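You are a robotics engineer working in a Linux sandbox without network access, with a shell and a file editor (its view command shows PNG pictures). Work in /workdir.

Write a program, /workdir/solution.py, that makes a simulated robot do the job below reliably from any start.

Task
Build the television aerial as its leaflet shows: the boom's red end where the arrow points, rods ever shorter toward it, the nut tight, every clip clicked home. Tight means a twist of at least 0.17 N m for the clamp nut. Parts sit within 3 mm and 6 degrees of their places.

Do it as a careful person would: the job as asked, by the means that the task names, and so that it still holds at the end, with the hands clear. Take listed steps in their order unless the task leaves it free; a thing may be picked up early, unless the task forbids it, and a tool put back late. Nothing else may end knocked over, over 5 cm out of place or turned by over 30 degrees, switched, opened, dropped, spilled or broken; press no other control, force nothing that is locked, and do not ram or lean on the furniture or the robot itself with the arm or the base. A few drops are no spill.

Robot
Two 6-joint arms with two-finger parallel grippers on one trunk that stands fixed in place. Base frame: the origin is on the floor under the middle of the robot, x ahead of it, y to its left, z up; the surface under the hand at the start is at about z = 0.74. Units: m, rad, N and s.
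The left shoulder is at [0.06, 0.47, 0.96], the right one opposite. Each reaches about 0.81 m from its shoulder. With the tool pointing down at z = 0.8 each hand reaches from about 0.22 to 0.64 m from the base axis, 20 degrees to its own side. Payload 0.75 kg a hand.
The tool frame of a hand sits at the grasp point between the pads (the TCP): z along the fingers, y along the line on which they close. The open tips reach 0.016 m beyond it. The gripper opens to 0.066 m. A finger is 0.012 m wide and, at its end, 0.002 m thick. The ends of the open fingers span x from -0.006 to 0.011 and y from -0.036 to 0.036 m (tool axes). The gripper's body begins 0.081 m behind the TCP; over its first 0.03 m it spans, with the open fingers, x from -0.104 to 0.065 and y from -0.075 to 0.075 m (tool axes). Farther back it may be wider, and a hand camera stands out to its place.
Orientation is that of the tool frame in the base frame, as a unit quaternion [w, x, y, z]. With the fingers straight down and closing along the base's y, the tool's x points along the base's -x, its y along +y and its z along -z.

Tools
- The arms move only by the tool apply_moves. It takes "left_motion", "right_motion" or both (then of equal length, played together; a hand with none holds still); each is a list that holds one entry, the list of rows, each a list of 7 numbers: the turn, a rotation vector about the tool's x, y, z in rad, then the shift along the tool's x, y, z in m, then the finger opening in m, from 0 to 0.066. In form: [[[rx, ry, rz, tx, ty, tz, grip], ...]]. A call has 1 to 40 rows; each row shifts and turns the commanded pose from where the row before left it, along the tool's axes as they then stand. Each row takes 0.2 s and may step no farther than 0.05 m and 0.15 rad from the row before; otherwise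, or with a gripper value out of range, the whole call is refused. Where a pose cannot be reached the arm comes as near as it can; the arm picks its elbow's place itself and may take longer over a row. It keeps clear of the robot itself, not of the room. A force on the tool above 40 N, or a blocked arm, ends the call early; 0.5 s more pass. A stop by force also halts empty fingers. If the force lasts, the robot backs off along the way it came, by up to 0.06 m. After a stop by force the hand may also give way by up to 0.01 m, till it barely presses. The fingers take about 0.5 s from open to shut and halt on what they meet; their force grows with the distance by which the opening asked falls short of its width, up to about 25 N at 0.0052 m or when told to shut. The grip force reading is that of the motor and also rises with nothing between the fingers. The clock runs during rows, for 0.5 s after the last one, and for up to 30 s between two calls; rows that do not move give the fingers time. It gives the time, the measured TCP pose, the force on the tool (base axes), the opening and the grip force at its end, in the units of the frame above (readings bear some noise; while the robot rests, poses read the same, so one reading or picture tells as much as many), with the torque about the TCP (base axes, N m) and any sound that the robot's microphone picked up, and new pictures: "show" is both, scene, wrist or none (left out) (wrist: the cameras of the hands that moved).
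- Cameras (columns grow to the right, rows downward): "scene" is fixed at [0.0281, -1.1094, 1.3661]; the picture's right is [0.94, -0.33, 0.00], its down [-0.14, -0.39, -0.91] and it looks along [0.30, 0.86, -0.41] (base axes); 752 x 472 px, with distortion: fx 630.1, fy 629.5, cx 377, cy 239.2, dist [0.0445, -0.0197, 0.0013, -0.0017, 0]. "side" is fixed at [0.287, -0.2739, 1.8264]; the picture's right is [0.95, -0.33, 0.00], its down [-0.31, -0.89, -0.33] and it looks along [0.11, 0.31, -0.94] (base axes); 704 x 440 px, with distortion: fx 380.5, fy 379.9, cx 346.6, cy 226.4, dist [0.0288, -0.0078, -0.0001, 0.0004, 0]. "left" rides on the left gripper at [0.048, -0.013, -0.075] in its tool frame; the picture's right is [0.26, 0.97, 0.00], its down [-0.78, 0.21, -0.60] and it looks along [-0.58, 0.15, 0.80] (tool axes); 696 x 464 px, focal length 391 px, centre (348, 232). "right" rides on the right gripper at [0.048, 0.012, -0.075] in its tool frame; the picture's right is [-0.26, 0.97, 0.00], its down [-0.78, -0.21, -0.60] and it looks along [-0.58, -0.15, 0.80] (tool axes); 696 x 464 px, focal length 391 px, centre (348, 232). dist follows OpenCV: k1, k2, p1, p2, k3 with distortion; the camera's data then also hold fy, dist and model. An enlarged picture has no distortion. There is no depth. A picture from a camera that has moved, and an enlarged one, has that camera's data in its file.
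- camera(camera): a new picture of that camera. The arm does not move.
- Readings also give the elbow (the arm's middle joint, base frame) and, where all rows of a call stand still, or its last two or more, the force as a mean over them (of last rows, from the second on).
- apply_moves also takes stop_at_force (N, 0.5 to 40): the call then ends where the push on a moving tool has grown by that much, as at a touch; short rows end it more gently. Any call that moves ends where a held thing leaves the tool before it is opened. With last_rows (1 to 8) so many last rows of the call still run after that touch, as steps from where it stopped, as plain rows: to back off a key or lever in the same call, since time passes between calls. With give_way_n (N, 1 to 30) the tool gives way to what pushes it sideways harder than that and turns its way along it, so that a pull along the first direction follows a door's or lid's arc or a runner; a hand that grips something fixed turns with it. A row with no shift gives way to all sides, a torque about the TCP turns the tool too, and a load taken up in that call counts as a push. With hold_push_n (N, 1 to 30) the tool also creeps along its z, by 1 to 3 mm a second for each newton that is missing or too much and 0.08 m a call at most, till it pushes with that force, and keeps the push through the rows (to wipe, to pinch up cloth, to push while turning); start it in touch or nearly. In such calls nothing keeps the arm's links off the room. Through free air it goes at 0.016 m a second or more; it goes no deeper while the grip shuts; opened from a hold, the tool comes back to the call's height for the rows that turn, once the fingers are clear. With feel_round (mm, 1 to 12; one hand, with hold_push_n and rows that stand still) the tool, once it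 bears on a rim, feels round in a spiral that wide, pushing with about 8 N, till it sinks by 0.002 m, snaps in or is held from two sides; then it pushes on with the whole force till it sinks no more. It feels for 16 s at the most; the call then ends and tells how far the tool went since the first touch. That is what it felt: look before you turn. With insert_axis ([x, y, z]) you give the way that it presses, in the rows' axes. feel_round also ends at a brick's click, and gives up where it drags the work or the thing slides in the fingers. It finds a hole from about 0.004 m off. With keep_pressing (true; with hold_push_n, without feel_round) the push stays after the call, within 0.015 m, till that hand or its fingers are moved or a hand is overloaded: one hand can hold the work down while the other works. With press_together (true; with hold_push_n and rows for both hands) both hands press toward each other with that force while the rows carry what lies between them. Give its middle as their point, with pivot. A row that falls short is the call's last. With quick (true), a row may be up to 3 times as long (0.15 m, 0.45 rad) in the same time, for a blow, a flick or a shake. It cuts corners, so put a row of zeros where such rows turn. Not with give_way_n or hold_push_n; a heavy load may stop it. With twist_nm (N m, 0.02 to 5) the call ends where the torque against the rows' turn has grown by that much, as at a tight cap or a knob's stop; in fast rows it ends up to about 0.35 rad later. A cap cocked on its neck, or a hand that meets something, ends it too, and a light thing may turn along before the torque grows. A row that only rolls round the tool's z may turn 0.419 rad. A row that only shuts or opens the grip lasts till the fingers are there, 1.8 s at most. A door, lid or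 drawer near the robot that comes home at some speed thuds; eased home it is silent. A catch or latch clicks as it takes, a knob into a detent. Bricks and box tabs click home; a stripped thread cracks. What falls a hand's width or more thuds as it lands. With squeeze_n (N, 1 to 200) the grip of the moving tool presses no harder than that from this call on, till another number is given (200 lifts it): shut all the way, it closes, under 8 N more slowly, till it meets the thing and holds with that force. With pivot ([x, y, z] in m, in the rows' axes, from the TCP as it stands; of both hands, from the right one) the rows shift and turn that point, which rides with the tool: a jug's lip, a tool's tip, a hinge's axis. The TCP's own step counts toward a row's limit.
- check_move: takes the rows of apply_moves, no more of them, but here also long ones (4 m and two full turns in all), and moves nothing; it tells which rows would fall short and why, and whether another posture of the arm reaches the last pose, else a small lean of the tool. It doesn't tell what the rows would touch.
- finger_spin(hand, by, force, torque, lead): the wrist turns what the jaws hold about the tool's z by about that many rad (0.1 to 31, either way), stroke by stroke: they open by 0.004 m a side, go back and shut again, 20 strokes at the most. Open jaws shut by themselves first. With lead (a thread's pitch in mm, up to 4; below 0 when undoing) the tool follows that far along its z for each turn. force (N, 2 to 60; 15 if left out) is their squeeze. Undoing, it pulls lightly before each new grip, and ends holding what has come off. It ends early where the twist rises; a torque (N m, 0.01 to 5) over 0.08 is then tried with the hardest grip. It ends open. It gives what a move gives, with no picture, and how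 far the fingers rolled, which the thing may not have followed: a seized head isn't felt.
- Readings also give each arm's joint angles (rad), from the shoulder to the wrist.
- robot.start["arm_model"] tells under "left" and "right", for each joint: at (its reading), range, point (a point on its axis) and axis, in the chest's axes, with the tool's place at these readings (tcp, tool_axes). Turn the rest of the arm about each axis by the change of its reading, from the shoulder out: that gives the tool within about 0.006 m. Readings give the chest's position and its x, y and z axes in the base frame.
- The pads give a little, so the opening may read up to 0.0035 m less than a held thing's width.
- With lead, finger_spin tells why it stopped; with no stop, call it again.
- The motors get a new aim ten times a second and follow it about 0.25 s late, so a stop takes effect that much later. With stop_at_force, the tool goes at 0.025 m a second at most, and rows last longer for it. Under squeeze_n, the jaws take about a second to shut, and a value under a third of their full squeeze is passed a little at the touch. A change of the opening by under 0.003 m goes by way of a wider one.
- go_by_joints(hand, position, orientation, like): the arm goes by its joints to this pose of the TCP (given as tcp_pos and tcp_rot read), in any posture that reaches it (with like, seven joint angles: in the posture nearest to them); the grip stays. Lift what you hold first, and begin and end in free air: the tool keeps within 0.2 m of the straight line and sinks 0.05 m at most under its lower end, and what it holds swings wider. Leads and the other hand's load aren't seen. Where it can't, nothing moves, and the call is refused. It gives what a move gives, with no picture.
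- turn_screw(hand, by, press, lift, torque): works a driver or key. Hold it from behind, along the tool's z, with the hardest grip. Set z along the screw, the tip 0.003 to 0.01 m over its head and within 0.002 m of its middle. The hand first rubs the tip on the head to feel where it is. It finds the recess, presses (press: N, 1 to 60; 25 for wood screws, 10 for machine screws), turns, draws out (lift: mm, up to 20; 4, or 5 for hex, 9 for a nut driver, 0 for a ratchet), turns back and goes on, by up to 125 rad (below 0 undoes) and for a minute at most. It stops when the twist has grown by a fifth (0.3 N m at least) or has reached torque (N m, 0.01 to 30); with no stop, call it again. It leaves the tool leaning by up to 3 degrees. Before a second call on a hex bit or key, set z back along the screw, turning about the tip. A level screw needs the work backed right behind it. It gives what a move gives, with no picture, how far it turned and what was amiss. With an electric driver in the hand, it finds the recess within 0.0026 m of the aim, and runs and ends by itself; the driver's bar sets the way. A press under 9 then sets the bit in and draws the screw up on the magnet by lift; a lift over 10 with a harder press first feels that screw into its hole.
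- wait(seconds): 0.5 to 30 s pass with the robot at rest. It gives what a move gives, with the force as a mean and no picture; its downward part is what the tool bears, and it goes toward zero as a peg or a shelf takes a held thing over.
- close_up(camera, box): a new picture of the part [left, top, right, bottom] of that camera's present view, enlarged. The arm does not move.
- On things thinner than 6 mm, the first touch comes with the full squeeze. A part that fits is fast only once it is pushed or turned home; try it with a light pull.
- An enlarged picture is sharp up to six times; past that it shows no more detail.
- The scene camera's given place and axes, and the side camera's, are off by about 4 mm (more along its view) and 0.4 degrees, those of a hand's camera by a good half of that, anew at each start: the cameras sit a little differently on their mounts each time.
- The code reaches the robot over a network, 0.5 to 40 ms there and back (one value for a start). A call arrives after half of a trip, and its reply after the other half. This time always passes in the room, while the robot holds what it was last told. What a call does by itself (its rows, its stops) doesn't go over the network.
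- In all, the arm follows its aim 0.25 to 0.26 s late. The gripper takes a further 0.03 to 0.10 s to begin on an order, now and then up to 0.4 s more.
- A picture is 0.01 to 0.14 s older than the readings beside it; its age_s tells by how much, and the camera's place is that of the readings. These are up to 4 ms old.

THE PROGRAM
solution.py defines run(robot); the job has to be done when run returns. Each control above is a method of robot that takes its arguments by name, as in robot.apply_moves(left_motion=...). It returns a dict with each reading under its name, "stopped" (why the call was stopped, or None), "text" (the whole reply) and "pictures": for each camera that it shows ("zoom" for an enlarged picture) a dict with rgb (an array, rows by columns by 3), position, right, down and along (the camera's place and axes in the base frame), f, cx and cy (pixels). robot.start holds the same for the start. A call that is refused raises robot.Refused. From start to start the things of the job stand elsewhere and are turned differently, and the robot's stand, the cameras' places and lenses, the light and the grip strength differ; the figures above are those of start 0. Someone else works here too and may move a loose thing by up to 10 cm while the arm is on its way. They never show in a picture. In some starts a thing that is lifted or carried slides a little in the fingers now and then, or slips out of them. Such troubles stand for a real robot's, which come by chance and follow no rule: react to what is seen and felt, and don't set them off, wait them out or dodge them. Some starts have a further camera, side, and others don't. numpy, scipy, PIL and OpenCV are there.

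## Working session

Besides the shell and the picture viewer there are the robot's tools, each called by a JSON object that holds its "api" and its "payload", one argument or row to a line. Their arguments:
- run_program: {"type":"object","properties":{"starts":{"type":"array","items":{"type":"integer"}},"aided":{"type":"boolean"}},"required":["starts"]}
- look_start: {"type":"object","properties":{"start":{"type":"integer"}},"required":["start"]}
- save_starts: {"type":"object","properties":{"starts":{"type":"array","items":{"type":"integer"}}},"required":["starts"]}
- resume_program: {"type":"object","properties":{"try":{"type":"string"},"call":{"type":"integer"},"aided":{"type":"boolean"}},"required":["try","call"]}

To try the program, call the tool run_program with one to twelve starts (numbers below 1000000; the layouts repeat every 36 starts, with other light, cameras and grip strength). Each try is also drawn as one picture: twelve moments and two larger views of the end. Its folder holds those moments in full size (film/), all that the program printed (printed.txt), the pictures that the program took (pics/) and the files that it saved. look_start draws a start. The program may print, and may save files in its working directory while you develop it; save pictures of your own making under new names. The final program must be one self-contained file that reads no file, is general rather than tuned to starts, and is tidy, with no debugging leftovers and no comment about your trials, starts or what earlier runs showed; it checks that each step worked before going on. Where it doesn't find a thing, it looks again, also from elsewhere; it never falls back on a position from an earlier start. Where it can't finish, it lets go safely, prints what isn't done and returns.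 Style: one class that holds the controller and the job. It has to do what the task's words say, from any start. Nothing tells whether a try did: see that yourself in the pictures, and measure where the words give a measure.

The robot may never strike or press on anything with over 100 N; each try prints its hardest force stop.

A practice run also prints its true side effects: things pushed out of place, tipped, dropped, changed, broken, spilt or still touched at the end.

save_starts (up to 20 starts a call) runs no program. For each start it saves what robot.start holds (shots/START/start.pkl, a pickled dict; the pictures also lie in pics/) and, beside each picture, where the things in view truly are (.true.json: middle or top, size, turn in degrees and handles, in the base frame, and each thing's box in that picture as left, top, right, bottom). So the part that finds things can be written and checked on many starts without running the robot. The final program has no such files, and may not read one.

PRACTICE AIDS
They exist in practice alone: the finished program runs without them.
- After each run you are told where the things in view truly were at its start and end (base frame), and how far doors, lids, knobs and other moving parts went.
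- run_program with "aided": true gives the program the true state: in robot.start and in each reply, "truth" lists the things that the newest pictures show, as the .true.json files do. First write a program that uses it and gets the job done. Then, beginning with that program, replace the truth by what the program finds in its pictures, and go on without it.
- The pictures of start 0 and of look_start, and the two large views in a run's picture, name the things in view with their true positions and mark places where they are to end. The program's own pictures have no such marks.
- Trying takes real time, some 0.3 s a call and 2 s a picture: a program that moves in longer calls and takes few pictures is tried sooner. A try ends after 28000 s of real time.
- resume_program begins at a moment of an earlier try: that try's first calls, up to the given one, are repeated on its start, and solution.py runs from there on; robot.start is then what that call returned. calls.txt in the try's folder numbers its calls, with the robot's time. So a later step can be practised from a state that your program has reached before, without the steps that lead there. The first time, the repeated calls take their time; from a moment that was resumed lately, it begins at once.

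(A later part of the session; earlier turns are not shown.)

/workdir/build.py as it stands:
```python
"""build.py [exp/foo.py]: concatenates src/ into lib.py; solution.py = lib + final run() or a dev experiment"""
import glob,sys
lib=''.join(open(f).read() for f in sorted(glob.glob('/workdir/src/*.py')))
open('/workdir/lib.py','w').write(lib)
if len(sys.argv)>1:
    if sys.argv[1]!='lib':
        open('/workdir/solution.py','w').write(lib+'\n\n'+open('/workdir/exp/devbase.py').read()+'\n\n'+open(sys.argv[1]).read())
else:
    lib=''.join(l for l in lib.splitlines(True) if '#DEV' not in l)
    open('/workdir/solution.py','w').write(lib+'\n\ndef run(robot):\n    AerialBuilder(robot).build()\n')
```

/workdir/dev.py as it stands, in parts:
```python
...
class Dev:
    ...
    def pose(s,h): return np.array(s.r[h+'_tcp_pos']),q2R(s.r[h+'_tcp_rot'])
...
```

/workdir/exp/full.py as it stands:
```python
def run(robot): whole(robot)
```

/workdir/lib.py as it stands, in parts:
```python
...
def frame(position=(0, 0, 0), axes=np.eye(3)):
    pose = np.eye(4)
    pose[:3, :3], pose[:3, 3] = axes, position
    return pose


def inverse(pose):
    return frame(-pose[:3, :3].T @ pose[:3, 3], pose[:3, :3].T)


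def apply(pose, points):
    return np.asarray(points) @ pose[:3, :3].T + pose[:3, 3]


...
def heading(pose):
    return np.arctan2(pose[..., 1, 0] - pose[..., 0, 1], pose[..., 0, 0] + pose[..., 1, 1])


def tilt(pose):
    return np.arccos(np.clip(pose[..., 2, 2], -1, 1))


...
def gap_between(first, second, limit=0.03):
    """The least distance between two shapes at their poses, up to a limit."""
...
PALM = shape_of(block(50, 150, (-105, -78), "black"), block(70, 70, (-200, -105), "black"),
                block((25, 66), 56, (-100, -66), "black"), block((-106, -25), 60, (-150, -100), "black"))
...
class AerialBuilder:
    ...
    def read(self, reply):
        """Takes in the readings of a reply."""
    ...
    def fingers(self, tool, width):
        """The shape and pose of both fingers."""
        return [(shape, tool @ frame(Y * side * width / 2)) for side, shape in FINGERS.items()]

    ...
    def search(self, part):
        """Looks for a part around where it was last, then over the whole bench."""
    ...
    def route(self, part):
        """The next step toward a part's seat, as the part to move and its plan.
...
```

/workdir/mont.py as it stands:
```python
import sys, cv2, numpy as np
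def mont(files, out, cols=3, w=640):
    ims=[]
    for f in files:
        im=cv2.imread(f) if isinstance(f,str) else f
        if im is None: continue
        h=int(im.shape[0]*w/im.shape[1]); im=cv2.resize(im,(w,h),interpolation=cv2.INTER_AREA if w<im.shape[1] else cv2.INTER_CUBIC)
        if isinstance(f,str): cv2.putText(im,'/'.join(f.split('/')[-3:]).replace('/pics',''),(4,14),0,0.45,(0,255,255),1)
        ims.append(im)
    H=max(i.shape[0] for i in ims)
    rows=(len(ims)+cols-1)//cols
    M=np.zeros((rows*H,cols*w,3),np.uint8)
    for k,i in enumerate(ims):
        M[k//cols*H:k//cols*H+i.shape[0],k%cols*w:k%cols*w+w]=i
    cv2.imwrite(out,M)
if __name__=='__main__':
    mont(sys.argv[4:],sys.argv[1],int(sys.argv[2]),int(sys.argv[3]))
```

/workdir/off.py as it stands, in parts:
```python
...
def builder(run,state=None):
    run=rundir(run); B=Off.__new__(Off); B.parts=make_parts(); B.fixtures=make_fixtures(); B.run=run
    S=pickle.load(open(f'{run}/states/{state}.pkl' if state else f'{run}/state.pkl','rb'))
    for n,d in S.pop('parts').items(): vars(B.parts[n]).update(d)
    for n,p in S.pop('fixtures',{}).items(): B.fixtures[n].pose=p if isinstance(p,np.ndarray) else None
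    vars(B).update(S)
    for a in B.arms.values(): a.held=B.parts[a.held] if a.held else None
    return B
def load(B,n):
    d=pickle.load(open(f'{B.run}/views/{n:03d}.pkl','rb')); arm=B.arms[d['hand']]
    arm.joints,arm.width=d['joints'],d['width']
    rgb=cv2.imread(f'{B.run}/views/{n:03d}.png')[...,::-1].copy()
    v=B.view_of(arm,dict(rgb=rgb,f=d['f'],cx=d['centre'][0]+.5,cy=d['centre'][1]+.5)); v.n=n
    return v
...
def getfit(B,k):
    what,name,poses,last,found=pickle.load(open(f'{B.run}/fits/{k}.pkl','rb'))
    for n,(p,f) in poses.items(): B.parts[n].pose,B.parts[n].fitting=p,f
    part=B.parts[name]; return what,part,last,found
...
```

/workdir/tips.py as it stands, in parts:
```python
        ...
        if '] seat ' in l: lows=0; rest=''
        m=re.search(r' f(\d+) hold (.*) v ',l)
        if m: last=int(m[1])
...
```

```bash
cd /workdir && cat src/65_foot.py src/58_search.py src/40_motion.py src/30_class.py
```

```text
    # ------------------------------------------------------- placing the foot

    def foot_gaps(self, poses, thing):
        """How far the foot's plate is from a thing, at each of these level poses."""
        points = apply(thing.pose, thing.shape.skin[::len(thing.shape.skin) // 200 + 1])
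        places = poses[..., 0, 3] + 1j * poses[..., 1, 3]
        local = np.complex64(points[:, 0] + 1j * points[:, 1] - places[..., None])
        local *= np.exp(-1j * heading(poses))[..., None]
        length, width, _ = self.parts["foot"].shape.high
        return np.maximum(np.abs(local.real) - length, np.abs(local.imag) - width).min(-1)

    def in_the_way(self, paths, thing, margin):
        """Whether the foot closes in on a thing along each of these paths."""
        gaps = self.foot_gaps(paths, thing)
        return gaps.min(-1) < np.minimum(margin, gaps[..., 0] - 0.002)

    def site_costs(self, poses, margin):
        """How poor a site to build at each pose of the foot is.

        The arrow points left, and the foot is as far left as the right hand still gets over knob and nut."""
        spans = np.linalg.norm((poses @ self.parts["knob"].seat)[:, :2, 3] - self.arms["right"].shoulder[:2], axis=1)
        costs = ((np.maximum(spans - 0.55, 0) / 0.015) ** 2 + (wrap(heading(poses) - 1.53) / 0.15) ** 2
                 - 30 * poses[:, 1, 3] + 20 * poses[:, 0, 3])
        for fixture in self.fixtures.values():
            costs += 1000 * np.maximum(margin - self.foot_gaps(poses, fixture), 0)
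        return costs

    def sites(self):
        """The good sites to build at, the best first, and their costs."""
        poses = spread_over(np.arange(0.39, 0.54, 0.005), np.arange(-0.16, 0.02, 0.01), np.radians((80, 85, 90, 95)))
        poses[:, 2, 3] = self.table
        costs = self.site_costs(poses, 0.014)
        order = np.argsort(costs)[:(costs < costs.min() + 1.2).sum()]
        return poses[order], costs[order]

    def next_leg(self, sites, site_costs, stuck):
        """The best slide of the foot to one of the sites, or to where that is easier from, if any."""
        foot = self.parts["foot"]
        goals = spread_over(np.arange(0.42, 0.57, 0.02), np.arange(-0.15, 0.16, 0.03) + self.station / 2,
                            [*np.radians(np.arange(0, 360, 15)), heading(foot.pose)])
        yaws = np.abs(wrap(heading(goals) - heading(sites[0])))
        spun = np.stack([goals @ frame(axes=turn(Z * angle)) for angle in np.radians(range(0, 180, 30))], 1)
        hemmed = np.any([self.foot_gaps(spun, fixture).min(1) < 0.008 for fixture in self.fixtures.values()], 0)
        distances = np.linalg.norm(goals[:, :2, 3] - sites[0, :2, 3], axis=1)
        costs = np.r_[site_costs - site_costs[0], 14 + 8 * yaws + 40 * distances + 10 * hemmed * (yaws > 0.3)]
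        goals = np.concatenate([sites, goals])
        goals[:, 2, 3] = foot.pose[2, 3]
        for thing in (*self.fixtures.values(), *stuck):
            clear = ~self.in_the_way(glide(foot.pose, goals), thing, 0.008)
            goals, costs = goals[clear], costs[clear]
        paths = glide(foot.pose, goals)
        costs[np.abs(goals - foot.pose).max((1, 2)) < 0.03] += 10
        for part in self.loose_parts():
            costs += 2 * self.in_the_way(paths, part, 0.01)
        grips = self.pickups(foot)
        return self.cheapest(foot, grips, goals, grips.cost + self.strain(paths[:, 1:], grips).max(1) + costs[:, None])

    def loose_parts(self):
        """The parts that lie on the bench, the largest first."""
        parts = [part for part in self.parts.values() if part.base and part.pose is not None and part.fitting is None]
        return sorted(parts, key=lambda part: -part.shape.radius)

    def keep_out(self, part, site, swept):
        """Where a part should not lie: in the foot's way, or under what will have been built when its turn comes."""
        earlier = list(self.parts.values())[:list(self.parts).index(part.name)]
        future = {other.name: self.home(other, site) for other in earlier}
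        built = self.relief([(other.shape, future[other.name]) for other in earlier])
        room = cv2.distanceTransform(np.uint8(built == 0), cv2.DIST_L2, 5) * CELL
        return Record(floor=widened(swept, 0.008), air=room < 0.035, room=room, future=future)

    def gets_hemmed_in(self, part, keep_out):
        """Whether what is built before it will make a part hard to get at."""
        room = keep_out.room[cells_of(part.pose[:3, 3])]
        if not 0.025 < room < 0.08:
            return room < 0.08
        with self.supposing(keep_out.future):
            plan = self.plan_in_place(part)
        return not plan or plan.cost > 3

    def foot_step(self):
        """The next step in bringing the foot to a site and clearing that: a part and its plan, or none when done."""
        foot, (sites, costs), stuck = self.parts["foot"], self.sites(), []
        begun = self.parts["boom"].fitting is not None
        there = self.site_costs(foot.pose[None], 0.0)[0] < costs[0] + (6 if begun else 2.5)
        while True:
            leg = None if there else self.next_leg(sites, costs, stuck)
            if not (leg or there or begun):
                raise RuntimeError("the foot cannot be drawn to where the arms can build on it")
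            path = glide(foot.pose, (leg.goal if leg else foot.pose)[None])[0]
            site = sites[0] if leg and self.site_costs(path[-1:], 0.0)[0] > costs[0] + 2.5 else path[-1]
            swept = self.relief([(foot.shape, pose) for pose in (*path, *glide(path[-1], site[None])[0])])
            for part in self.loose_parts():
                self.level(part)
                blocks, keep_out = leg and self.in_the_way(path, part, 0.01), self.keep_out(part, site, swept)
                needs_cradle = part.name == "boom" and tilt(part.pose) > 0.8
                if blocks or needs_cradle or self.gets_hemmed_in(part, keep_out):
                    plan = part.shifts < 2 + 2 * bool(blocks) and self.stage(part, self.seats(part, site), keep_out)
                    if plan:
                        return part, plan
                    if blocks:
                        stuck.append(part)
                        break
            else:
                return (foot, leg) if leg else None

    def zone(self):
        """The cells of the bench that belong to this job, up to the leaflet."""
        x, y = BENCH[..., 0], np.abs(BENCH[..., 1] - self.station)
        return (y < 0.49) & (x < np.where(y < 0.23, 0.68, 0.78))

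    def find_bench(self, scene):
        """Finds the foot, and with it the height of the bench, and the fixtures; says whether all are there."""
        foot, fixtures = self.parts["foot"], self.fixtures
        if foot.pose is None and not any(self.find(foot, scene, self.zone(), effort=effort) for effort in (1, 4)):
            return False
        self.table = foot.pose[2, 3]
        for fixture in fixtures.values():
            if fixture.pose is None:
                self.find_fixture(fixture, scene)
        if any(fixture.pose is None for fixture in fixtures.values()):
            return False
        self.station = (fixtures["pink mat"].pose[1, 3] + fixtures["cream mat"].pose[1, 3]) / 2
        return True

    def find_parts(self, scene):
        """Looks for each part that is missing: first on its own side of the bench, then all over."""
        bar = apply(self.fixtures["pink mat"].pose, [-0.124, 0, 0])
        missing = [part for part in self.parts.values() if part.pose is None]
        for part in sorted(missing, key=lambda part: (part.landmark.on_rod, -part.shape.radius)):
            side = 0 if part.name == "boom" else 1 if "director" in part.name else -1
            usual = self.zone() & (side * (BENCH[..., 1] - self.station) > -0.13) & (part.name != "washer")
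            if not self.find(part, scene, usual, [bar] * (part.name == "washer")):
                self.find(part, scene, self.zone(), effort=4)
        washer, mat = self.parts["washer"], self.fixtures["pink mat"]
        if washer.pose is not None and np.linalg.norm((washer.pose[:3, 3] - bar)[:2]) < 0.005:
            mat.pose = shifted(mat.pose, (washer.pose[:3, 3] - bar) * [1, 1, 0])

    def look_over(self):
        """Calibrates the arms and finds everything, looking again from elsewhere for what is missing."""
        views = self.survey()
        self.calibrate(views)
        for turned in (0.7, -0.5, None):
            scene = self.scene_of(views)
            if self.find_bench(scene):
                self.find_parts(scene)
                if turned is None or all(part.pose is not None for part in self.parts.values()):
                    return
            if turned is not None:
                views = self.survey(0.0, turned)
        raise RuntimeError("the foot, the mats and the cradle are not all to be seen")

    def look_around(self, point, ways):
        """Views of the places around a point, with the hand that is nearer to it."""
        arm = min(self.arms.values(), key=lambda arm: np.linalg.norm(arm.shoulder - point))
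        facing, views = np.arctan2(*(point - arm.shoulder)[1::-1]), []
        for ahead, aside, yaw, lean in ways:
            target = (point + turn(Z * facing) @ [ahead, aside, 0]) * [1, 1, 0] + Z * self.table
            goal = self.viewpoint(arm, target, 0.27, facing + yaw, lean)
            goal = shifted(goal, Z * max(self.top() + 0.05 - goal[2, 3], 0))
            self.travel(arm, goal, OPEN, show="wrist")
            views.append(self.latest_view(arm))
        return views

    def search(self, part):
        """Looks for a part around where it was last, then over the whole bench."""
        floors = (*FLOORS, PLATE) if part.base else FLOORS[:1]
        self.sited &= part.base is not None
        if part.pose is not None:
            last, seat = apply(part.pose, part.landmark.point), self.home(part, self.parts["foot"].pose)
            views = self.look_around(last, CLOSE_LOOKS)
            if part.fitting is not None and self.sits_home(part, views):
                part.lost = False
                return
            base = self.parts.get(part.base)
            if self.pops and part.fitting is not None and base.clicks and not self.sits_home(base, views):
                part.lost, base.lost = False, True
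                return
            part.fitting, self.tight = None, self.tight and part.name != "nut"
            was_at_seat = part.base is not None and bool(np.linalg.norm((part.pose - seat)[:3, 3]) < 0.05)
            scene = self.scene_of(views, (*floors, *[seat[2, 3] - self.table] * was_at_seat))
            near = np.linalg.norm((BENCH - last)[..., :2], axis=2) < 0.13 + part.shape.radius
            if self.find(part, scene, near & self.zone(), [last], effort=2):
                return
            part.mirages.append(last)
        for turned in (0.3, -0.5):
            for arm in self.arms.values():
                self.park(arm)
            scene = self.scene_of(self.survey(max(self.top() - self.table - 0.08, 0), turned), floors)
            if self.find(part, scene, self.zone(), effort=4):
                return
            part.mirages.clear()
        raise RuntimeError(f"the {part.name} is nowhere to be seen")

    # ------------------------------------------------------------ kinematics

    def read(self, reply):
        """Takes in the readings of a reply."""
        self.reply = reply
        for hand, arm in self.arms.items():
            joints = np.delete(reply[hand + "_joint angles"], 2) * JOINT_SIGNS[hand]
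            miss = reply[hand + "_tcp_pos"] - arm.shoulder - chain(joints)[0][:3, 3]
            moves = jacobian(joints)[:3]
            arm.joints = joints + moves.T @ np.linalg.solve(moves @ moves.T + 0.2 * np.eye(3), miss)
            arm.width = reply[hand + "_width"]
            arm.tool = self.tool_pose(arm, arm.joints)
            if arm.held:
                self.put(arm.held, arm.tool @ arm.hold)
        for self.sound in re.findall(r"\b(?:snap|pop)", " ".join(re.findall("heard.*", reply["text"]))):
            arm = min(self.arms.values(), key=lambda arm: arm.tool[2, 3])
            if self.sound == "snap":
                self.clicks = min(self.clicks + 1, len(self.clips()) + bool(arm.held and arm.held.fitting is None))
            else:
                self.clicks, self.pops, self.loose_place = self.clicks - 1, self.pops + 1, arm.tool[:3, 3]

    @staticmethod
    def joint_error(joints, calibration):
        return calibration[:6] + np.r_[0, calibration[12:], 0] * gravity_load(joints)

    def tool_pose(self, arm, joints, calibration=None):
        """Where the tool truly is at these joint readings."""
        calibration = arm.calibration if calibration is None else calibration
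        return shifted(chain(joints + self.joint_error(joints, calibration))[0], arm.shoulder)

    @staticmethod
    def camera_mount(arm, calibration=None):
        return nudged(np.eye(4), (arm.calibration if calibration is None else calibration)[6:12]) @ arm.mount

    @staticmethod
    def within_reach(arm, tool):
        """The pose, drawn level toward the shoulder as far as the arm needs."""
        wrist = tool[:3, 3] - tool[:3, 2] * WRIST - arm.shoulder
        excess = max(np.hypot(*wrist[:2]) - np.sqrt(REACH ** 2 - wrist[2] ** 2), 0)
        return shifted(tool, -excess * unit(wrist * [1, 1, 0]))

    def joints_for(self, arm, tool):
        """The joint readings at which the tool truly has this pose, or comes nearest to it."""
        joints = solve_joints(self.within_reach(arm, tool)[:3, 3] - arm.shoulder, tool[:3, :3])
        joints -= self.joint_error(joints - arm.calibration[:6], arm.calibration)
        return np.clip(wrap(joints), JOINT_LOW, JOINT_HIGH)

    # ---------------------------------------------------------------- motion

    def trace(self, arm, goals, pace=0.042):
        """Joint angles, one set a row, along straight lines through the goal poses."""
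        path = [arm.joints]
        for goal in goals:
            first, last = path[-1], self.joints_for(arm, goal)
            origin, end = self.tool_pose(arm, first), self.tool_pose(arm, last)
            shift = end[:3, 3] - origin[:3, 3]
            between = [chain(first + share * (last - first))[0] for share in np.linspace(0, 1, 5)]
            angle = sum(np.linalg.norm(difference(a, b)[3:]) for a, b in zip(between, between[1:]))
            count = int(np.ceil(max(np.linalg.norm(shift) / pace, angle / min(0.135, 5 * pace), 1)))
            shares = list(np.arange(1, count + 1) / count)
            if goal is goals[-1] and max(np.linalg.norm(shift), angle / 5) / count > 0.012:
                shares.insert(-1, 1 - 0.2 / count)
            for share in shares:
                blend = first + share * (last - first)
                joints = self.joints_for(arm, frame(origin[:3, 3] + share * shift, self.tool_pose(arm, blend)[:3, :3]))
                joints[5] = np.clip(blend[5] + wrap(joints[5] - blend[5]), JOINT_LOW[5], JOINT_HIGH[5])
                path.append(joints)
        return path[1:]

    @staticmethod
    def rows_for(arm, path, rest):
        """Rows that lead each motor's aim by its dead band; the last goal, its lead, and each joint's last stroke.

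        To rest, the aims end in the middle of the dead band, where the joints do not creep."""
        joints, slack = arm.joints, arm.slack
        pose, strokes, aims, rows = chain(joints + slack)[0], np.zeros(6), [], []
        for goal in path:
            change = np.where(np.abs(goal - joints) > 0.0004, goal - joints, 0)
            strokes = np.where(change * strokes < 0, 0, strokes) + change
            slack = np.where(change == 0, slack, np.where(change < 0, *dead_band(goal)))
            if not aims and np.abs(slack - arm.slack).max() > 0.008:
                aims.append(joints + slack)
            joints = joints + change
            aims.append(joints + slack)
        if rest:
            slack = dead_band(joints).mean(0)
            aims += [aims[-1], aims[-1], joints + slack]
        for aim in aims:
            step, pose = inverse(pose) @ chain(aim)[0], chain(aim)[0]
            rotation, shift = turn_vector(step), step[:3, 3]
            count = int(max(np.linalg.norm(shift) / 0.0495, np.linalg.norm(rotation) / 0.149)) + 1
            for index in range(count):
                local = turn(rotation * index / count).T @ shift / count
                rows.append([*map(float, rotation / count), *map(float, local), float(arm.opening)])
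        return rows, joints, slack, strokes

    def follow(self, paths, touching=False, rest=False, show="none", **options):
        """Plays a joint path for each hand given."""
        plans = {hand: self.rows_for(self.arms[hand], path, rest) for hand, path in paths.items()}
        length = max(len(plan[0]) for plan in plans.values())
        for first in range(0, length, 40):
            motions = {}
            for hand, (rows, *_) in plans.items():
                still = [[0.0] * 6 + [float(self.arms[hand].opening)]] * (length - len(rows))
                motions[hand + "_motion"] = [(rows + still)[first:first + 40]]
            self.read(self.robot.apply_moves(**motions, show=show if first + 40 >= length else "none", **options))
            if self.reply["stopped"]:
                break
        for hand, (_, goal, lead, strokes) in plans.items():
            arm = self.arms[hand]
            band, short = dead_band(arm.joints), goal - arm.joints
            arm.slack, arm.parked = lead + short, False
            if self.reply["stopped"]:
                arm.slack = band.mean(0)
            elif not (touching or rest and self.is_borne(arm)):
                has_moved = (strokes != 0) & (np.abs(strokes) - short * np.sign(strokes) > 0.001)
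                arm.slack = np.where(has_moved, lead + np.clip(0.7 * short, -0.005, 0.005),
                                     np.clip(arm.slack, band[0] - 0.005, band[1] + 0.005))
        if self.reply["stopped"] and "twist_nm" not in options:
            raise RuntimeError(f"the arm was stopped: {self.reply['stopped']}")

    def move(self, arm, *goals, opening=None, pace=0.042, **options):
        if opening is not None:
            arm.opening = min(opening, OPEN)
        self.follow({arm.hand: self.trace(arm, goals, pace)}, **options)

    def set_opening(self, arm, opening, rows=1, **options):
        arm.opening = min(opening, OPEN)
        self.follow({arm.hand: [arm.joints] * rows}, touching=True, **options)

    def relax(self, arm):
        """Stops pressing on whatever the tool touches."""
        self.follow({arm.hand: [arm.joints]}, touching=True, rest=True)

    def is_borne(self, arm):
        """Whether something bears the hand up, with the arm at rest."""
        return self.reply[arm.hand + "_ft_force"][2] > 4.5

    def settle(self, arm, goal):
        """Goes gently to a pose close by, again where the arm's scatter leaves it off, but no lower than a touch."""
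        miss = np.zeros(3)
        for tolerance in np.linspace(0.0012, 0.0027, 6):
            self.move(arm, shifted(goal, np.clip(0.4 * miss, -MM, MM)), pace=0.008, rest=True)
            self.say('   settle', difference(goal, arm.tool) * 1e3, self.reply[arm.hand + '_ft_force'][2])  #DEV
            if self.is_borne(arm):
                self.relax(arm)
                goal, tolerance = shifted(goal, Z * (arm.tool - goal)[2, 3]), 0.0027
            miss = (goal - arm.tool)[:3, 3]
            if np.abs(miss).max() < tolerance:
                return


class AerialBuilder:
    """The controller of both arms, and the job."""

    def __init__(self, robot):
        self.robot = robot
        self.sited, self.tight = False, False
        # The last sound of a clip, where the last one came loose, how many are in, and how many have popped out.
        self.sound, self.loose_place, self.clicks, self.pops = None, np.zeros(3), 0, 0
        self.arms = {}
        start = robot.start
        for hand in HANDS:
            w, *xyz = start[hand + "_tcp_rot"]
            tool = frame(start[hand + "_tcp_pos"], Rotation.from_quat([*xyz, w]).as_matrix())
            picture = start["pictures"].get(hand) or robot.camera(camera=hand)["pictures"][hand]
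            axes = np.array([picture["right"], picture["down"], picture["along"]]).T
            camera = frame(picture["position"], Rotation.from_matrix(axes).as_matrix())
            shoulder = np.add(start["chest position"], start["arm_model"][hand]["point"][1])
            self.arms[hand] = Record(
                hand=hand, side=np.sign(shoulder[1]), shoulder=shoulder,
                mount=inverse(tool) @ camera, calibration=np.zeros(len(CALIBRATION_SPREAD)),
                slack=np.zeros(6), opening=OPEN, held=None, parked=False, cast=np.ones(3))
        self.parts, self.fixtures = make_parts(), make_fixtures()
        self.table, self.station = TABLE, 0.0
        self.read(start)
```

```bash
cd /workdir && cat off.py why.py && grep -n "washer" runs/048_start41/log.txt | head -30 && ls runs/048_start41 runs/048_start41/states | head -50
```

```text
"""offline helper: load dev views, states and fits.  python3 off.py RUN f1 f2 ... draws fits (vN = plain view) to tmp/m.png"""
import pickle, numpy as np, cv2, sys, glob, time, os
import lib; from lib import *
from mont import mont
np.set_printoptions(precision=2, suppress=True, linewidth=200)
class Off(AerialBuilder):
    def say(self,*a): print(*[('%.3g' % x if isinstance(x, float) else x) for x in a])
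    def note(self,what,part,found,step): print(what,part.name,found.met.round(),found.shown.round(),step*1e3)
def rundir(run): return run if os.path.isdir(str(run)) else sorted(glob.glob(f'/workdir/runs/{run}*'))[0]
def builder(run,state=None):
    run=rundir(run); B=Off.__new__(Off); B.parts=make_parts(); B.fixtures=make_fixtures(); B.run=run
    S=pickle.load(open(f'{run}/states/{state}.pkl' if state else f'{run}/state.pkl','rb'))
    for n,d in S.pop('parts').items(): vars(B.parts[n]).update(d)
    for n,p in S.pop('fixtures',{}).items(): B.fixtures[n].pose=p if isinstance(p,np.ndarray) else None
    vars(B).update(S)
    for a in B.arms.values(): a.held=B.parts[a.held] if a.held else None
    return B
def load(B,n):
    d=pickle.load(open(f'{B.run}/views/{n:03d}.pkl','rb')); arm=B.arms[d['hand']]
    arm.joints,arm.width=d['joints'],d['width']
    rgb=cv2.imread(f'{B.run}/views/{n:03d}.png')[...,::-1].copy()
    v=B.view_of(arm,dict(rgb=rgb,f=d['f'],cx=d['centre'][0]+.5,cy=d['centre'][1]+.5)); v.n=n
    return v
def draw(B,v,bodies,occ=(),g=.8,scale=1,im=None,col=(0,255,0)):
    if im is None:
        im=(255*(v.rgb[...,::-1]/255.)**g).astype(np.uint8).copy()
        if scale!=1: im=cv2.resize(im,None,fx=scale,fy=scale,interpolation=cv2.INTER_CUBIC)
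    for sh,po in bodies:
        o=B.outline(sh,po,v,5/scale); o=pick(o,~B.hidden(v,o.world,list(bodies)+list(occ)+v.blockers))
        for p,r in zip((o.pixels+.5)*scale-.5,o.rim): cv2.circle(im,tuple(int(x) for x in np.round(p*16)),10,col if r else (255,255,0),-1,cv2.LINE_AA,4)
    return im
def getfit(B,k):
    what,name,poses,last,found=pickle.load(open(f'{B.run}/fits/{k}.pkl','rb'))
    for n,(p,f) in poses.items(): B.parts[n].pose,B.parts[n].fitting=p,f
    part=B.parts[name]; return what,part,last,found
def showfit(B,k,scale=1,crop=False):
    what,part,last,found=getfit(B,k); v=load(B,last[1][-1])
    if part.pose is None: part.pose=found.pose
    im=draw(B,v,[(B.whole_shape(part),found.seen[-1])],B.bodies(*B.family(part)),scale=scale)
    if crop:
        c=(B.project(v,apply(v.tool,[0.003,0,.015]) if what=='hold' or len(B.family(part))>1 else apply(found.seen[-1],part.shape.centre))*scale).astype(int)
        im=cv2.getRectSubPix(im,(696,464),(float(c[0]),float(c[1])))
    cv2.putText(im,f'f{k} {what} {part.name} v{v.n} {found.met[-1]:.0f}/{found.shown[-1]:.0f}',(4,16),0,.55,(0,255,255),2); return im
if __name__=='__main__':
    B=builder(sys.argv[1]); ims=[]
    for a in sys.argv[2:]:
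        ims.append(f'{B.run}/views/{int(a[1:]):03d}.png' if a[0]=='v' else showfit(B,int(a[1:]),3,True) if a[0]=='z' else showfit(B,int(a.lstrip('f'))))
    mont(ims,'tmp/m.png',2 if len(ims)<5 else 3,696 if len(ims)<5 else 600)
from off import *
def why(B,n):
    k=B.parts[n]; B.level(k); g=B.pickups(k); print(n,k.pose[:3,3]*1e3,np.degrees(tilt(k.pose)),'table',B.table,'pickups',len(g.cost),g.cost[:3])
    oth=B.bodies(k)
    for i in range(min(len(g.cost),6)):
        gr=pick(g,i); t=k.pose@gr.tool
        print('  ',B.approach(k,gr,oth),'self',B.hand_gap(t,gr.width+.004,[(k.shape,k.pose)])*1e3,'closed',B.hand_gap(t,gr.width-.002,oth)*1e3,[(m,round(B.way_in(t,gr.width+.007,[(o.shape,o.pose)])*1e3,1)) for m,o in {**B.parts,**B.fixtures}.items() if o is not k and o.pose is not None and B.way_in(t,gr.width+.007,[(o.shape,o.pose)])<.003][:4])
    s=B.seats(k,B.parts['foot'].pose); c=B.strain(s,g); print('   seat min',c.min() if c.size else None)
if __name__=='__main__':
    B=builder(sys.argv[1],sys.argv[2]); why(B,sys.argv[3])
    k=B.parts[sys.argv[3]]; g=B.pickups(k); oth=B.bodies(k)
    if len(sys.argv)>4:
        c=[(i,B.approach(k,pick(g,i),oth)[0]+g.cost[i]) for i in range(len(g.cost))]; print('finite',[(i,round(x,1)) for i,x in c if x<99][:30])
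    p=B.route(k); p=p[1] if isinstance(p,tuple) else p; print('route',p.cost,p.arm.hand,p.rest is None,(k.pose@p.grip.tool)[:3,:3],p.opening)
15:[40.7 c15]  f11 find washer v [11, 15] 0.68 of 23 [0.]
149:[339.0 c136] seat washer right 1.8 [  -0.    0. -100.]
150:[343.9 c137]  f79 track washer v [79] 0.73 of 49 [ 0.6 -0.2  0.1  0.  -0.1  0.4]
151:[345.2 c138]  f80 track washer v [79, 80] 0.66 of 65 [ 0.2  0.2  0.3  0.  -0.  -2.3]
154:[349.9 c141] gripped washer 12.2 12 22.2
156:[351.5 c142]  f81 hold washer v [81] 0.59 of 78 [-0.2  0.1  0.5 -2.  20.1 -0.4]
160:[375.6 c151]  f82 find washer v [86, 82] 0.88 of 32 [0.]
161:[375.6 c151] seat washer right 4.33 [  -0.    0. -100.]
162:[388.0 c152]  f83 track washer v [87] 0.80 of 49 [0.2 0.9 0.3 0.1 0.1 1.1]
163:[389.4 c153]  f84 track washer v [87, 88] 0.77 of 65 [ 0.1 -0.   0.4  0.1  0.2 -1.8]
168:[398.7 c159] gripped washer 10.2 12 21.5
170:[400.3 c160]  f85 hold washer v [89] 0.64 of 63 [-2.4  0.1 -1.1  2.7 -1.7 -0.1]
171:[408.9 c162]  f86 hold washer v [90] 0.56 of 62 [ 0.1 -0.  -0.  -0.  -3.9  0.3]
173:[408.9 c162] sight washer [ 0.5 -0.5 40.   0.7  1.3  6.1]
174:[410.2 c164]  f88 hold washer v [91] 0.54 of 63 [ 0.   0.1  0.1 -0.9  4.5 -0.4]
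176:[410.2 c164] sight washer [-0.4 -0.3 23.6 -4.4 -5.9  4.7]
177:[412.5 c166]  f90 hold washer v [92] 0.49 of 61 [ 0.1 -0.1 -0.1  0.2 -5.9  0.3]
179:[412.5 c166] sight washer [-0.1 -0.   8.8 -3.7  1.7  5.3]
180:[413.8 c168]  f92 hold washer v [93] 0.46 of 54 [-0.   0.1  0.  -0.3 -1.7 -0.3]
182:[413.8 c168] sight washer [ 0.1 -0.   5.5 -3.5 -3.3  1. ]
184:[419.0 c172]  f95 check washer v [94] 0.67 of 42 [ 0.3 -0.3  0.3  2.4  2.3 -0.1]
185:[419.0 c172] DONE washer
runs/048_start41:
calls.txt
film
film.png
fits
log.txt
pics
printed.txt
readings.txt
solution.py
state.pkl
states
views

runs/048_start41/states:
109.pkl
136.pkl
143.pkl
15.pkl
172.pkl
18.pkl
190.pkl
314.pkl
327.pkl
350.pkl
365.pkl
37.pkl
398.pkl
413.pkl
434.pkl
452.pkl
471.pkl
488.pkl
50.pkl
504.pkl
520.pkl
522.pkl
529.pkl
568.pkl
607.pkl
62.pkl
644.pkl
682.pkl
70.pkl
720.pkl
760.pkl
797.pkl
837.pkl
839.pkl
91.pkl
```

```bash
cd /workdir && export OMP_NUM_THREADS=1 && python3 build.py lib && cat > tmp/t1.py <<'E'
from off import *
B=builder('048_start41',136)
w=B.parts['washer']; br=B.parts['bracket']
print(w.pose[:3,3]*1e3, br.pose[:3,3]*1e3, np.degrees(heading(br.pose)), tilt(br.pose))
_,p=B.route(w); t=w.pose@p.grip.tool
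print(p.cost,p.opening,t)
loc=inverse(t)@br.pose
print('post top in tool', apply(loc,np.array([[.014,0,.071],[-.02,0,.035],[0,0,0]]))*1e3)
for op in (0.066,0.03,0.012):
  for back in (0,0.012,0.03,0.07):
    tt=t@frame(-Z*back)
    print(op,back,[round(gap_between((s,q),(br.shape,br.pose),0.05)*1e3,1) for s,q in [*B.fingers(tt,op),(PALM,tt)]])
E
python3 tmp/t1.py; python3 off.py 048_start41 v79 v80 v81 f80; sed -n 150,158p runs/048_start41/log.txt
```

```text
[ 334.44 -326.19  755.31] [ 324.52 -376.28  747.4 ] -70.40698899978828 0.0035445100731182127
1.7977165370842914 0.03 [[-0.94 -0.34 -0.    0.34]
 [-0.34  0.94 -0.   -0.33]
 [ 0.   -0.   -1.    0.77]
 [ 0.    0.    0.    1.  ]]
post top in tool [[ 29.39 -58.03 -48.74]
 [ 29.41 -23.92 -12.84]
 [ 29.52 -43.82  22.22]]
0.066 0 [np.float64(-5.7), np.float64(49.0), np.float64(22.2)]
0.066 0.012 [np.float64(3.4), np.float64(48.4), np.float64(29.1)]
0.066 0.03 [np.float64(6.2), np.float64(46.6), np.float64(47.0)]
0.066 0.07 [np.float64(12.4), np.float64(44.4), 50.0]
0.03 0 [np.float64(6.1), np.float64(31.0), np.float64(22.2)]
0.03 0.012 [np.float64(8.1), np.float64(30.5), np.float64(29.1)]
0.03 0.03 [np.float64(11.7), np.float64(28.7), np.float64(47.0)]
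0.03 0.07 [np.float64(25.5), np.float64(41.0), 50.0]
0.012 0 [np.float64(6.9), np.float64(22.0), np.float64(22.2)]
0.012 0.012 [np.float64(8.9), np.float64(21.6), np.float64(29.1)]
0.012 0.03 [np.float64(11.6), np.float64(20.1), np.float64(47.0)]
0.012 0.07 [np.float64(31.2), np.float64(41.1), 50.0]
[343.9 c137]  f79 track washer v [79] 0.73 of 49 [ 0.6 -0.2  0.1  0.  -0.1  0.4]
[345.2 c138]  f80 track washer v [79, 80] 0.66 of 65 [ 0.2  0.2  0.3  0.  -0.  -2.3]
[347.2 c139]    settle [ 0.4  0.1 -1.3 -1.3 -1.9 -0.9] -0.7
[348.8 c140]    settle [ 0.6 -0.8  0.5 -0.5 -3.4  0.2] -0.3
[349.9 c141] gripped washer 12.2 12 22.2
[349.9 c141]    off [ -0.4  -0.5  -0.5   1.6  -3.4 -11.9]
[351.5 c142]  f81 hold washer v [81] 0.59 of 78 [-0.2  0.1  0.5 -2.  20.1 -0.4]
[356.4 c143]    ROBOT ['heard: thud', 'stopped in row 20 (right hand): the held thing left the tool; the commanded pose is now the measured one']
[356.4 c143] TROUBLE the arm was stopped: stopped in row 20 (right hand): the held thing left the tool; the commanded pose is now the measured one
```

View /workdir/tmp/m.png

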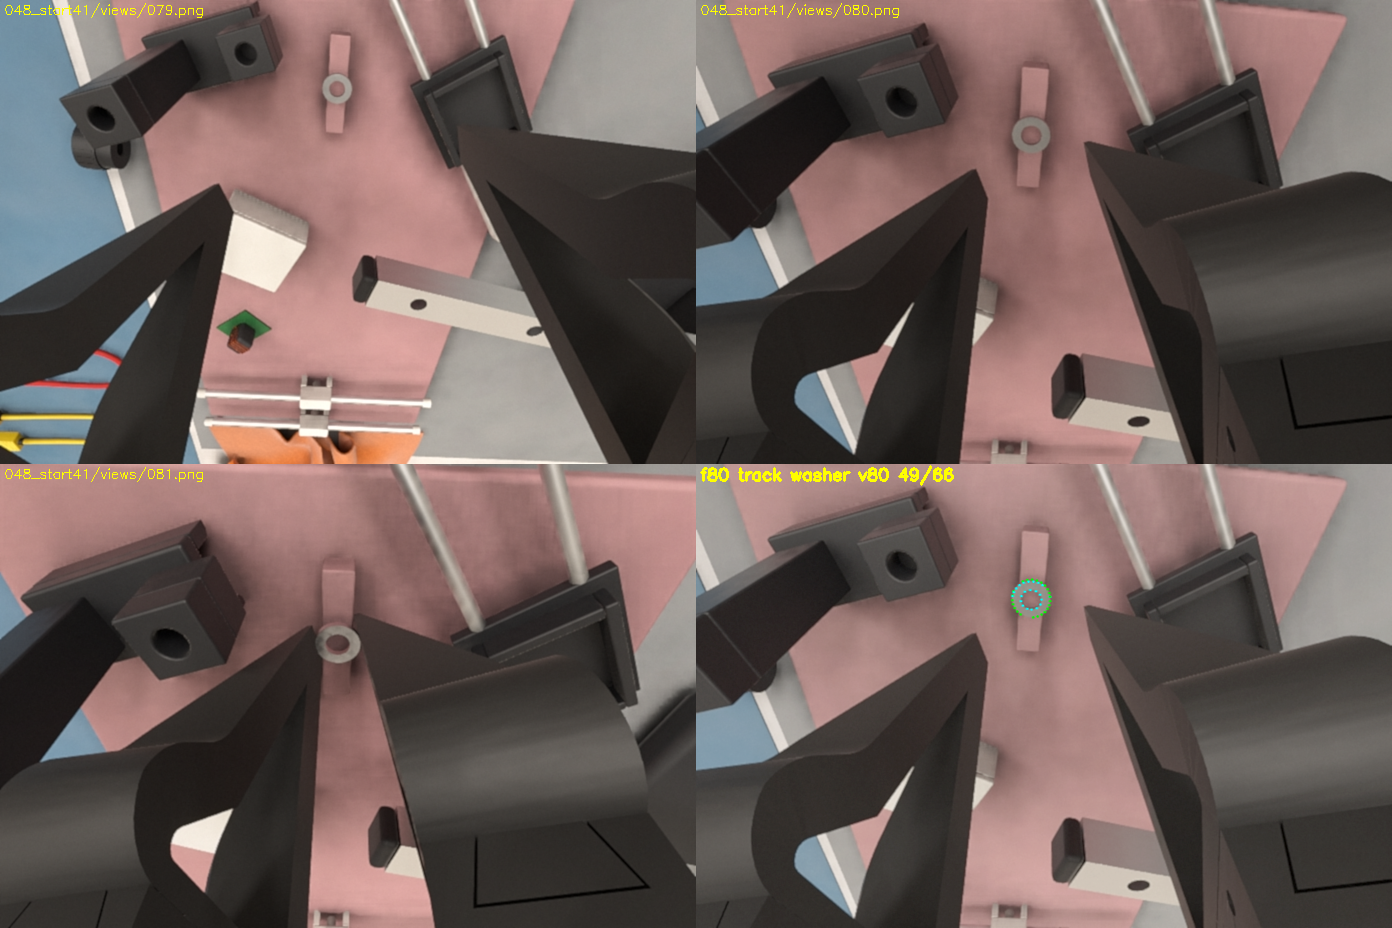

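```bash
cd /workdir && grep -h "gripped" runs/04[0-8]_start*/log.txt | sed 's/.*gripped //' | awk '{n=$1; if ($2=="director"||$2=="reflector"){n="rod"; w=$3; e=$4} else {w=$2; e=$3}; k=n" "e; d[k]=d[k]" "sprintf("%.1f",w-e)} END{for(k in d) print k":"d[k]}' | python3 -c "
import sys,numpy as np
for l in sorted(sys.stdin):
    k,v=l.split(':'); v=np.sort(np.array(v.split(),float)); print(k,len(v),'low',v[:3],'med',np.median(v),'high',v[-6:])
"; grep -i -n "mat" runs/048_start41/printed.txt | head; tail -5 runs/048_start41/printed.txt
```

```text
balun 13 2 low [-2.2 -2.1] med -2.1500000000000004 high [-2.2 -2.1]
balun 14 43 low [-1.3 -1.3 -1.3] med -1.2 high [-1. -1. -1. -1. -1. -1.]
boom 15 43 low [-0.6 -0.6 -0.6] med -0.4 high [-0.2 -0.2 -0.2 -0.2 -0.2 -0.2]
bracket 15.7 6 low [-1.  -0.9 -0.9] med -0.8500000000000001 high [-1.  -0.9 -0.9 -0.8 -0.8 -0.7]
bracket 23 41 low [-1.3 -1.  -1. ] med -0.9 high [-0.8 -0.7 -0.7 -0.7 -0.7 -0.7]
cover 39 21 low [-39.   -1.4  -1.4] med -0.9 high [-0.9 -0.8 -0.7 -0.7 -0.7 -0.7]
cover 43 20 low [-43.   -1.2  -1.2] med -0.9 high [-0.8 -0.8 -0.8 -0.8 -0.7 -0.7]
dipole 39 1 low [-1.2] med -1.2 high [-1.2]
dipole 43 37 low [-1.4 -1.4 -1.4] med -1.2 high [-1.1 -1.  -1.  -1.  -1.  -1. ]
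foot 24 13 low [-0.3 -0.3 -0.3] med -0.2 high [-0.2 -0.2 -0.2 -0.2 -0.2  0. ]
foot 32 22 low [-0.3 -0.3 -0.3] med -0.15000000000000002 high [-0.1 -0.1 -0.1 -0.1 -0.1 -0.1]
knob 22 38 low [-2.4 -2.4 -2.4] med -1.35 high [-1.1 -1.  -1.  -1.  -0.9 -0.9]
nut 22 46 low [-2.8 -2.6 -2.5] med -1.55 high [-1.1 -1.1 -1.1 -1.1 -1.1 -0.9]
rod 12 390 low [-1.4 -1.4 -1.4] med -1.2 high [-0.9 -0.9 -0.8 -0.8 -0.7  6. ]
rod 6 51 low [-6. -6. -6.] med -1.6 high [-1.4 -1.4 -1.4 -1.4 -1.4 -1.3]
washer 12 33 low [-1.8 -1.6 -1.4] med -1.2 high [-1.1 -1.  -1.  -0.2  0.2  3. ]
Trouble: the dipole is not where it was
Trouble: the dipole is nowhere to be seen
Trouble: the dipole is not where it was
Not done: fitting the dipole, fitting the balun, fitting the cover, fitting the bracket, fitting the low reflector, fitting the high reflector
troubles 13
```

View /workdir/runs/048_start41/film.png

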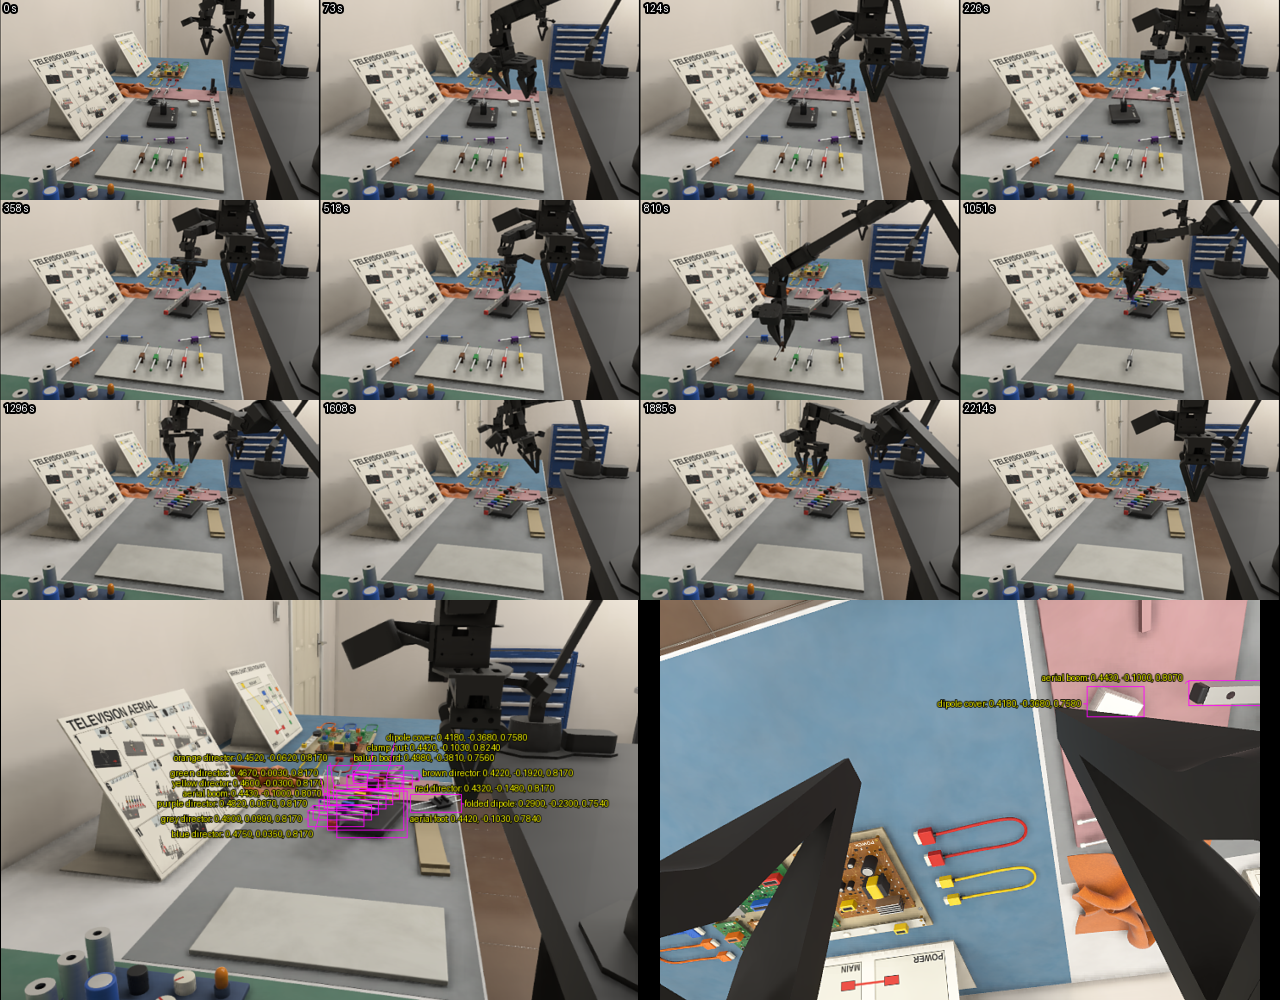

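```bash
cd /workdir && export OMP_NUM_THREADS=1 && cat > tmp/t2.py <<'E'
from off import *
import re
for f in sorted(glob.glob('runs/04[0-8]_start*/log.txt')):
    L=open(f).read().split('\n'); run=os.path.dirname(f)
    for i,l in enumerate(L):
        if 'gripped washer' in l:
            c=int(re.search(r'c(\d+)',l).group(1)); st=sorted(int(os.path.basename(s)[:-4]) for s in glob.glob(run+'/states/*.pkl'))
            k=[int(re.search(r'f(\d+) hold',x).group(1)) for x in L[i:i+4] if 'hold washer' in x]
            try:
                B=builder(run,max(s for s in st if s<c))
                kk=[int(re.search(r'f(\d+) track',x).group(1)) for x in L[i-9:i] if 'track washer' in x][-1]
                what,part,last,found=getfit(B,kk); v=load(B,last[1][-1])
                mat=B.fixtures['pink mat'].pose; loc=inverse(mat)@found.pose
                print(run[5:],l.split('washer')[1],'tool vs mat %.0f'%((np.degrees(heading(inverse(mat)@v.tool))+90)%180-90),'lean %.0f'%(180-np.degrees(tilt(v.tool))),loc[:3,3]*1e3,'THUD' if 'thud' in ' '.join(L[i:i+5]) else '')
            except Exception as e: print(run,l,repr(e)[:60])
E
python3 tmp/t2.py
```

```text
044_start10  10.4 12 25.9 tool vs mat 64 lean 0 [-125.08    0.24   15.64] 
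044_start11  11 12 27.9 tool vs mat 81 lean 0 [-123.19    0.38   17.58] 
044_start12  10.8 12 22.6 tool vs mat -63 lean 0 [-122.54    0.86   17.04] Traceback (most recent call last):
  File "/workdir/tmp/t2.py", line 8, in <module>
    k=[int(re.search(r'f(\d+) hold',x).group(1)) for x in L[i:i+4] if 'hold washer' in x]
           ^^^^^^^^^^^^^^^^^^^^^^^^^^^^^^^^^
AttributeError: 'NoneType' object has no attribute 'group'
```

```bash
cd /workdir && export OMP_NUM_THREADS=1 && sed -i '/k=\[int(re.search(r.f(.d+) hold/d' tmp/t2.py && python3 tmp/t2.py
```

```text
044_start10  10.4 12 25.9 tool vs mat 64 lean 0 [-125.08    0.24   15.64] 
044_start11  11 12 27.9 tool vs mat 81 lean 0 [-123.19    0.38   17.58] 
044_start12  10.8 12 22.6 tool vs mat -63 lean 0 [-122.54    0.86   17.04] 
044_start14  10.6 12 29.2 tool vs mat 7 lean 7 [-123.58    0.22   16.23] 
044_start4  10.8 12 33.6 tool vs mat -0 lean 0 [-123.48   -0.26   15.79] 
044_start7  10.6 12 33.3 tool vs mat 4 lean 8 [-123.8     0.37   15.8 ] 
044_start8  10.6 12 28.8 tool vs mat 1 lean 0 [-122.66    0.62   15.3 ] 
044_start9  10.6 12 33 tool vs mat -57 lean 0 [-124.29    0.32   16.46] 
045_start15  10.7 12 33.1 tool vs mat -3 lean 0 [-123.52    0.19   16.24] 
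045_start16  10.6 12 32.2 tool vs mat 86 lean 0 [-124.13    0.05   16.29] 
045_start18  10.8 12 20.8 tool vs mat -32 lean 0 [-123.95   -0.06   15.17] 
045_start19  10.7 12 27.8 tool vs mat -50 lean 0 [-123.51    0.     17.61] 
045_start40  10.6 12 32.9 tool vs mat 64 lean 0 [-123.3    -0.59   15.62] 
045_start5  15 12 33.1 tool vs mat 25 lean 0 [-123.01    0.12   16.78] 
045_start6  10.6 12 32.8 tool vs mat -82 lean 0 [-124.71    0.07   16.43] 
045_start8  10.9 12 29.1 tool vs mat -16 lean 0 [-121.34    1.14   14.68] 
046_start10  11 12 26.2 tool vs mat 80 lean 0 [-124.13   -0.82   16.66] 
046_start40  10.8 12 32.7 tool vs mat 22 lean 0 [-123.78   -0.07   15.19] 
046_start43  10.7 12 29.5 tool vs mat 6 lean 8 [-123.83   -0.34   15.35] 
046_start45  10.8 12 28.9 tool vs mat -51 lean 0 [-124.01   -0.07   14.91] 
046_start47  10.8 12 32.9 tool vs mat 38 lean 0 [-123.81    0.43   16.84] 
046_start48  10.9 12 33.2 tool vs mat 85 lean 0 [-123.76    0.3    16.24] 
046_start50  11.8 12 24.4 tool vs mat 12 lean 7 [-123.73   -0.08   17.37] 
046_start6  10.6 12 32.6 tool vs mat -23 lean 0 [-123.71    0.06   16.55] 
048_start36  10.8 12 33.4 tool vs mat -78 lean 0 [-124.36   -0.58   16.39] 
048_start37  10.7 12 33.1 tool vs mat 57 lean 0 [-124.19    0.12   15.53] 
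048_start38  10.9 12 32.8 tool vs mat -40 lean 0 [-123.63    0.06   17.06] 
048_start39  10.7 12 33 tool vs mat 30 lean 0 [-123.62    0.03   16.37] 
048_start41  12.2 12 22.2 tool vs mat 88 lean 0 [-123.31   -0.1    16.33] THUD
048_start41  10.2 12 21.5 tool vs mat -10 lean 0 [-84.63 254.44   0.65] 
048_start49  10.6 12 32.9 tool vs mat -13 lean 0 [-123.27   -0.83   14.48] 
048_start51  10.8 12 32 tool vs mat 15 lean 0 [-124.31   -0.34   17.66] 
048_start53  10.9 12 33 tool vs mat 65 lean 0 [-124.23   -0.34   15.22] 
```

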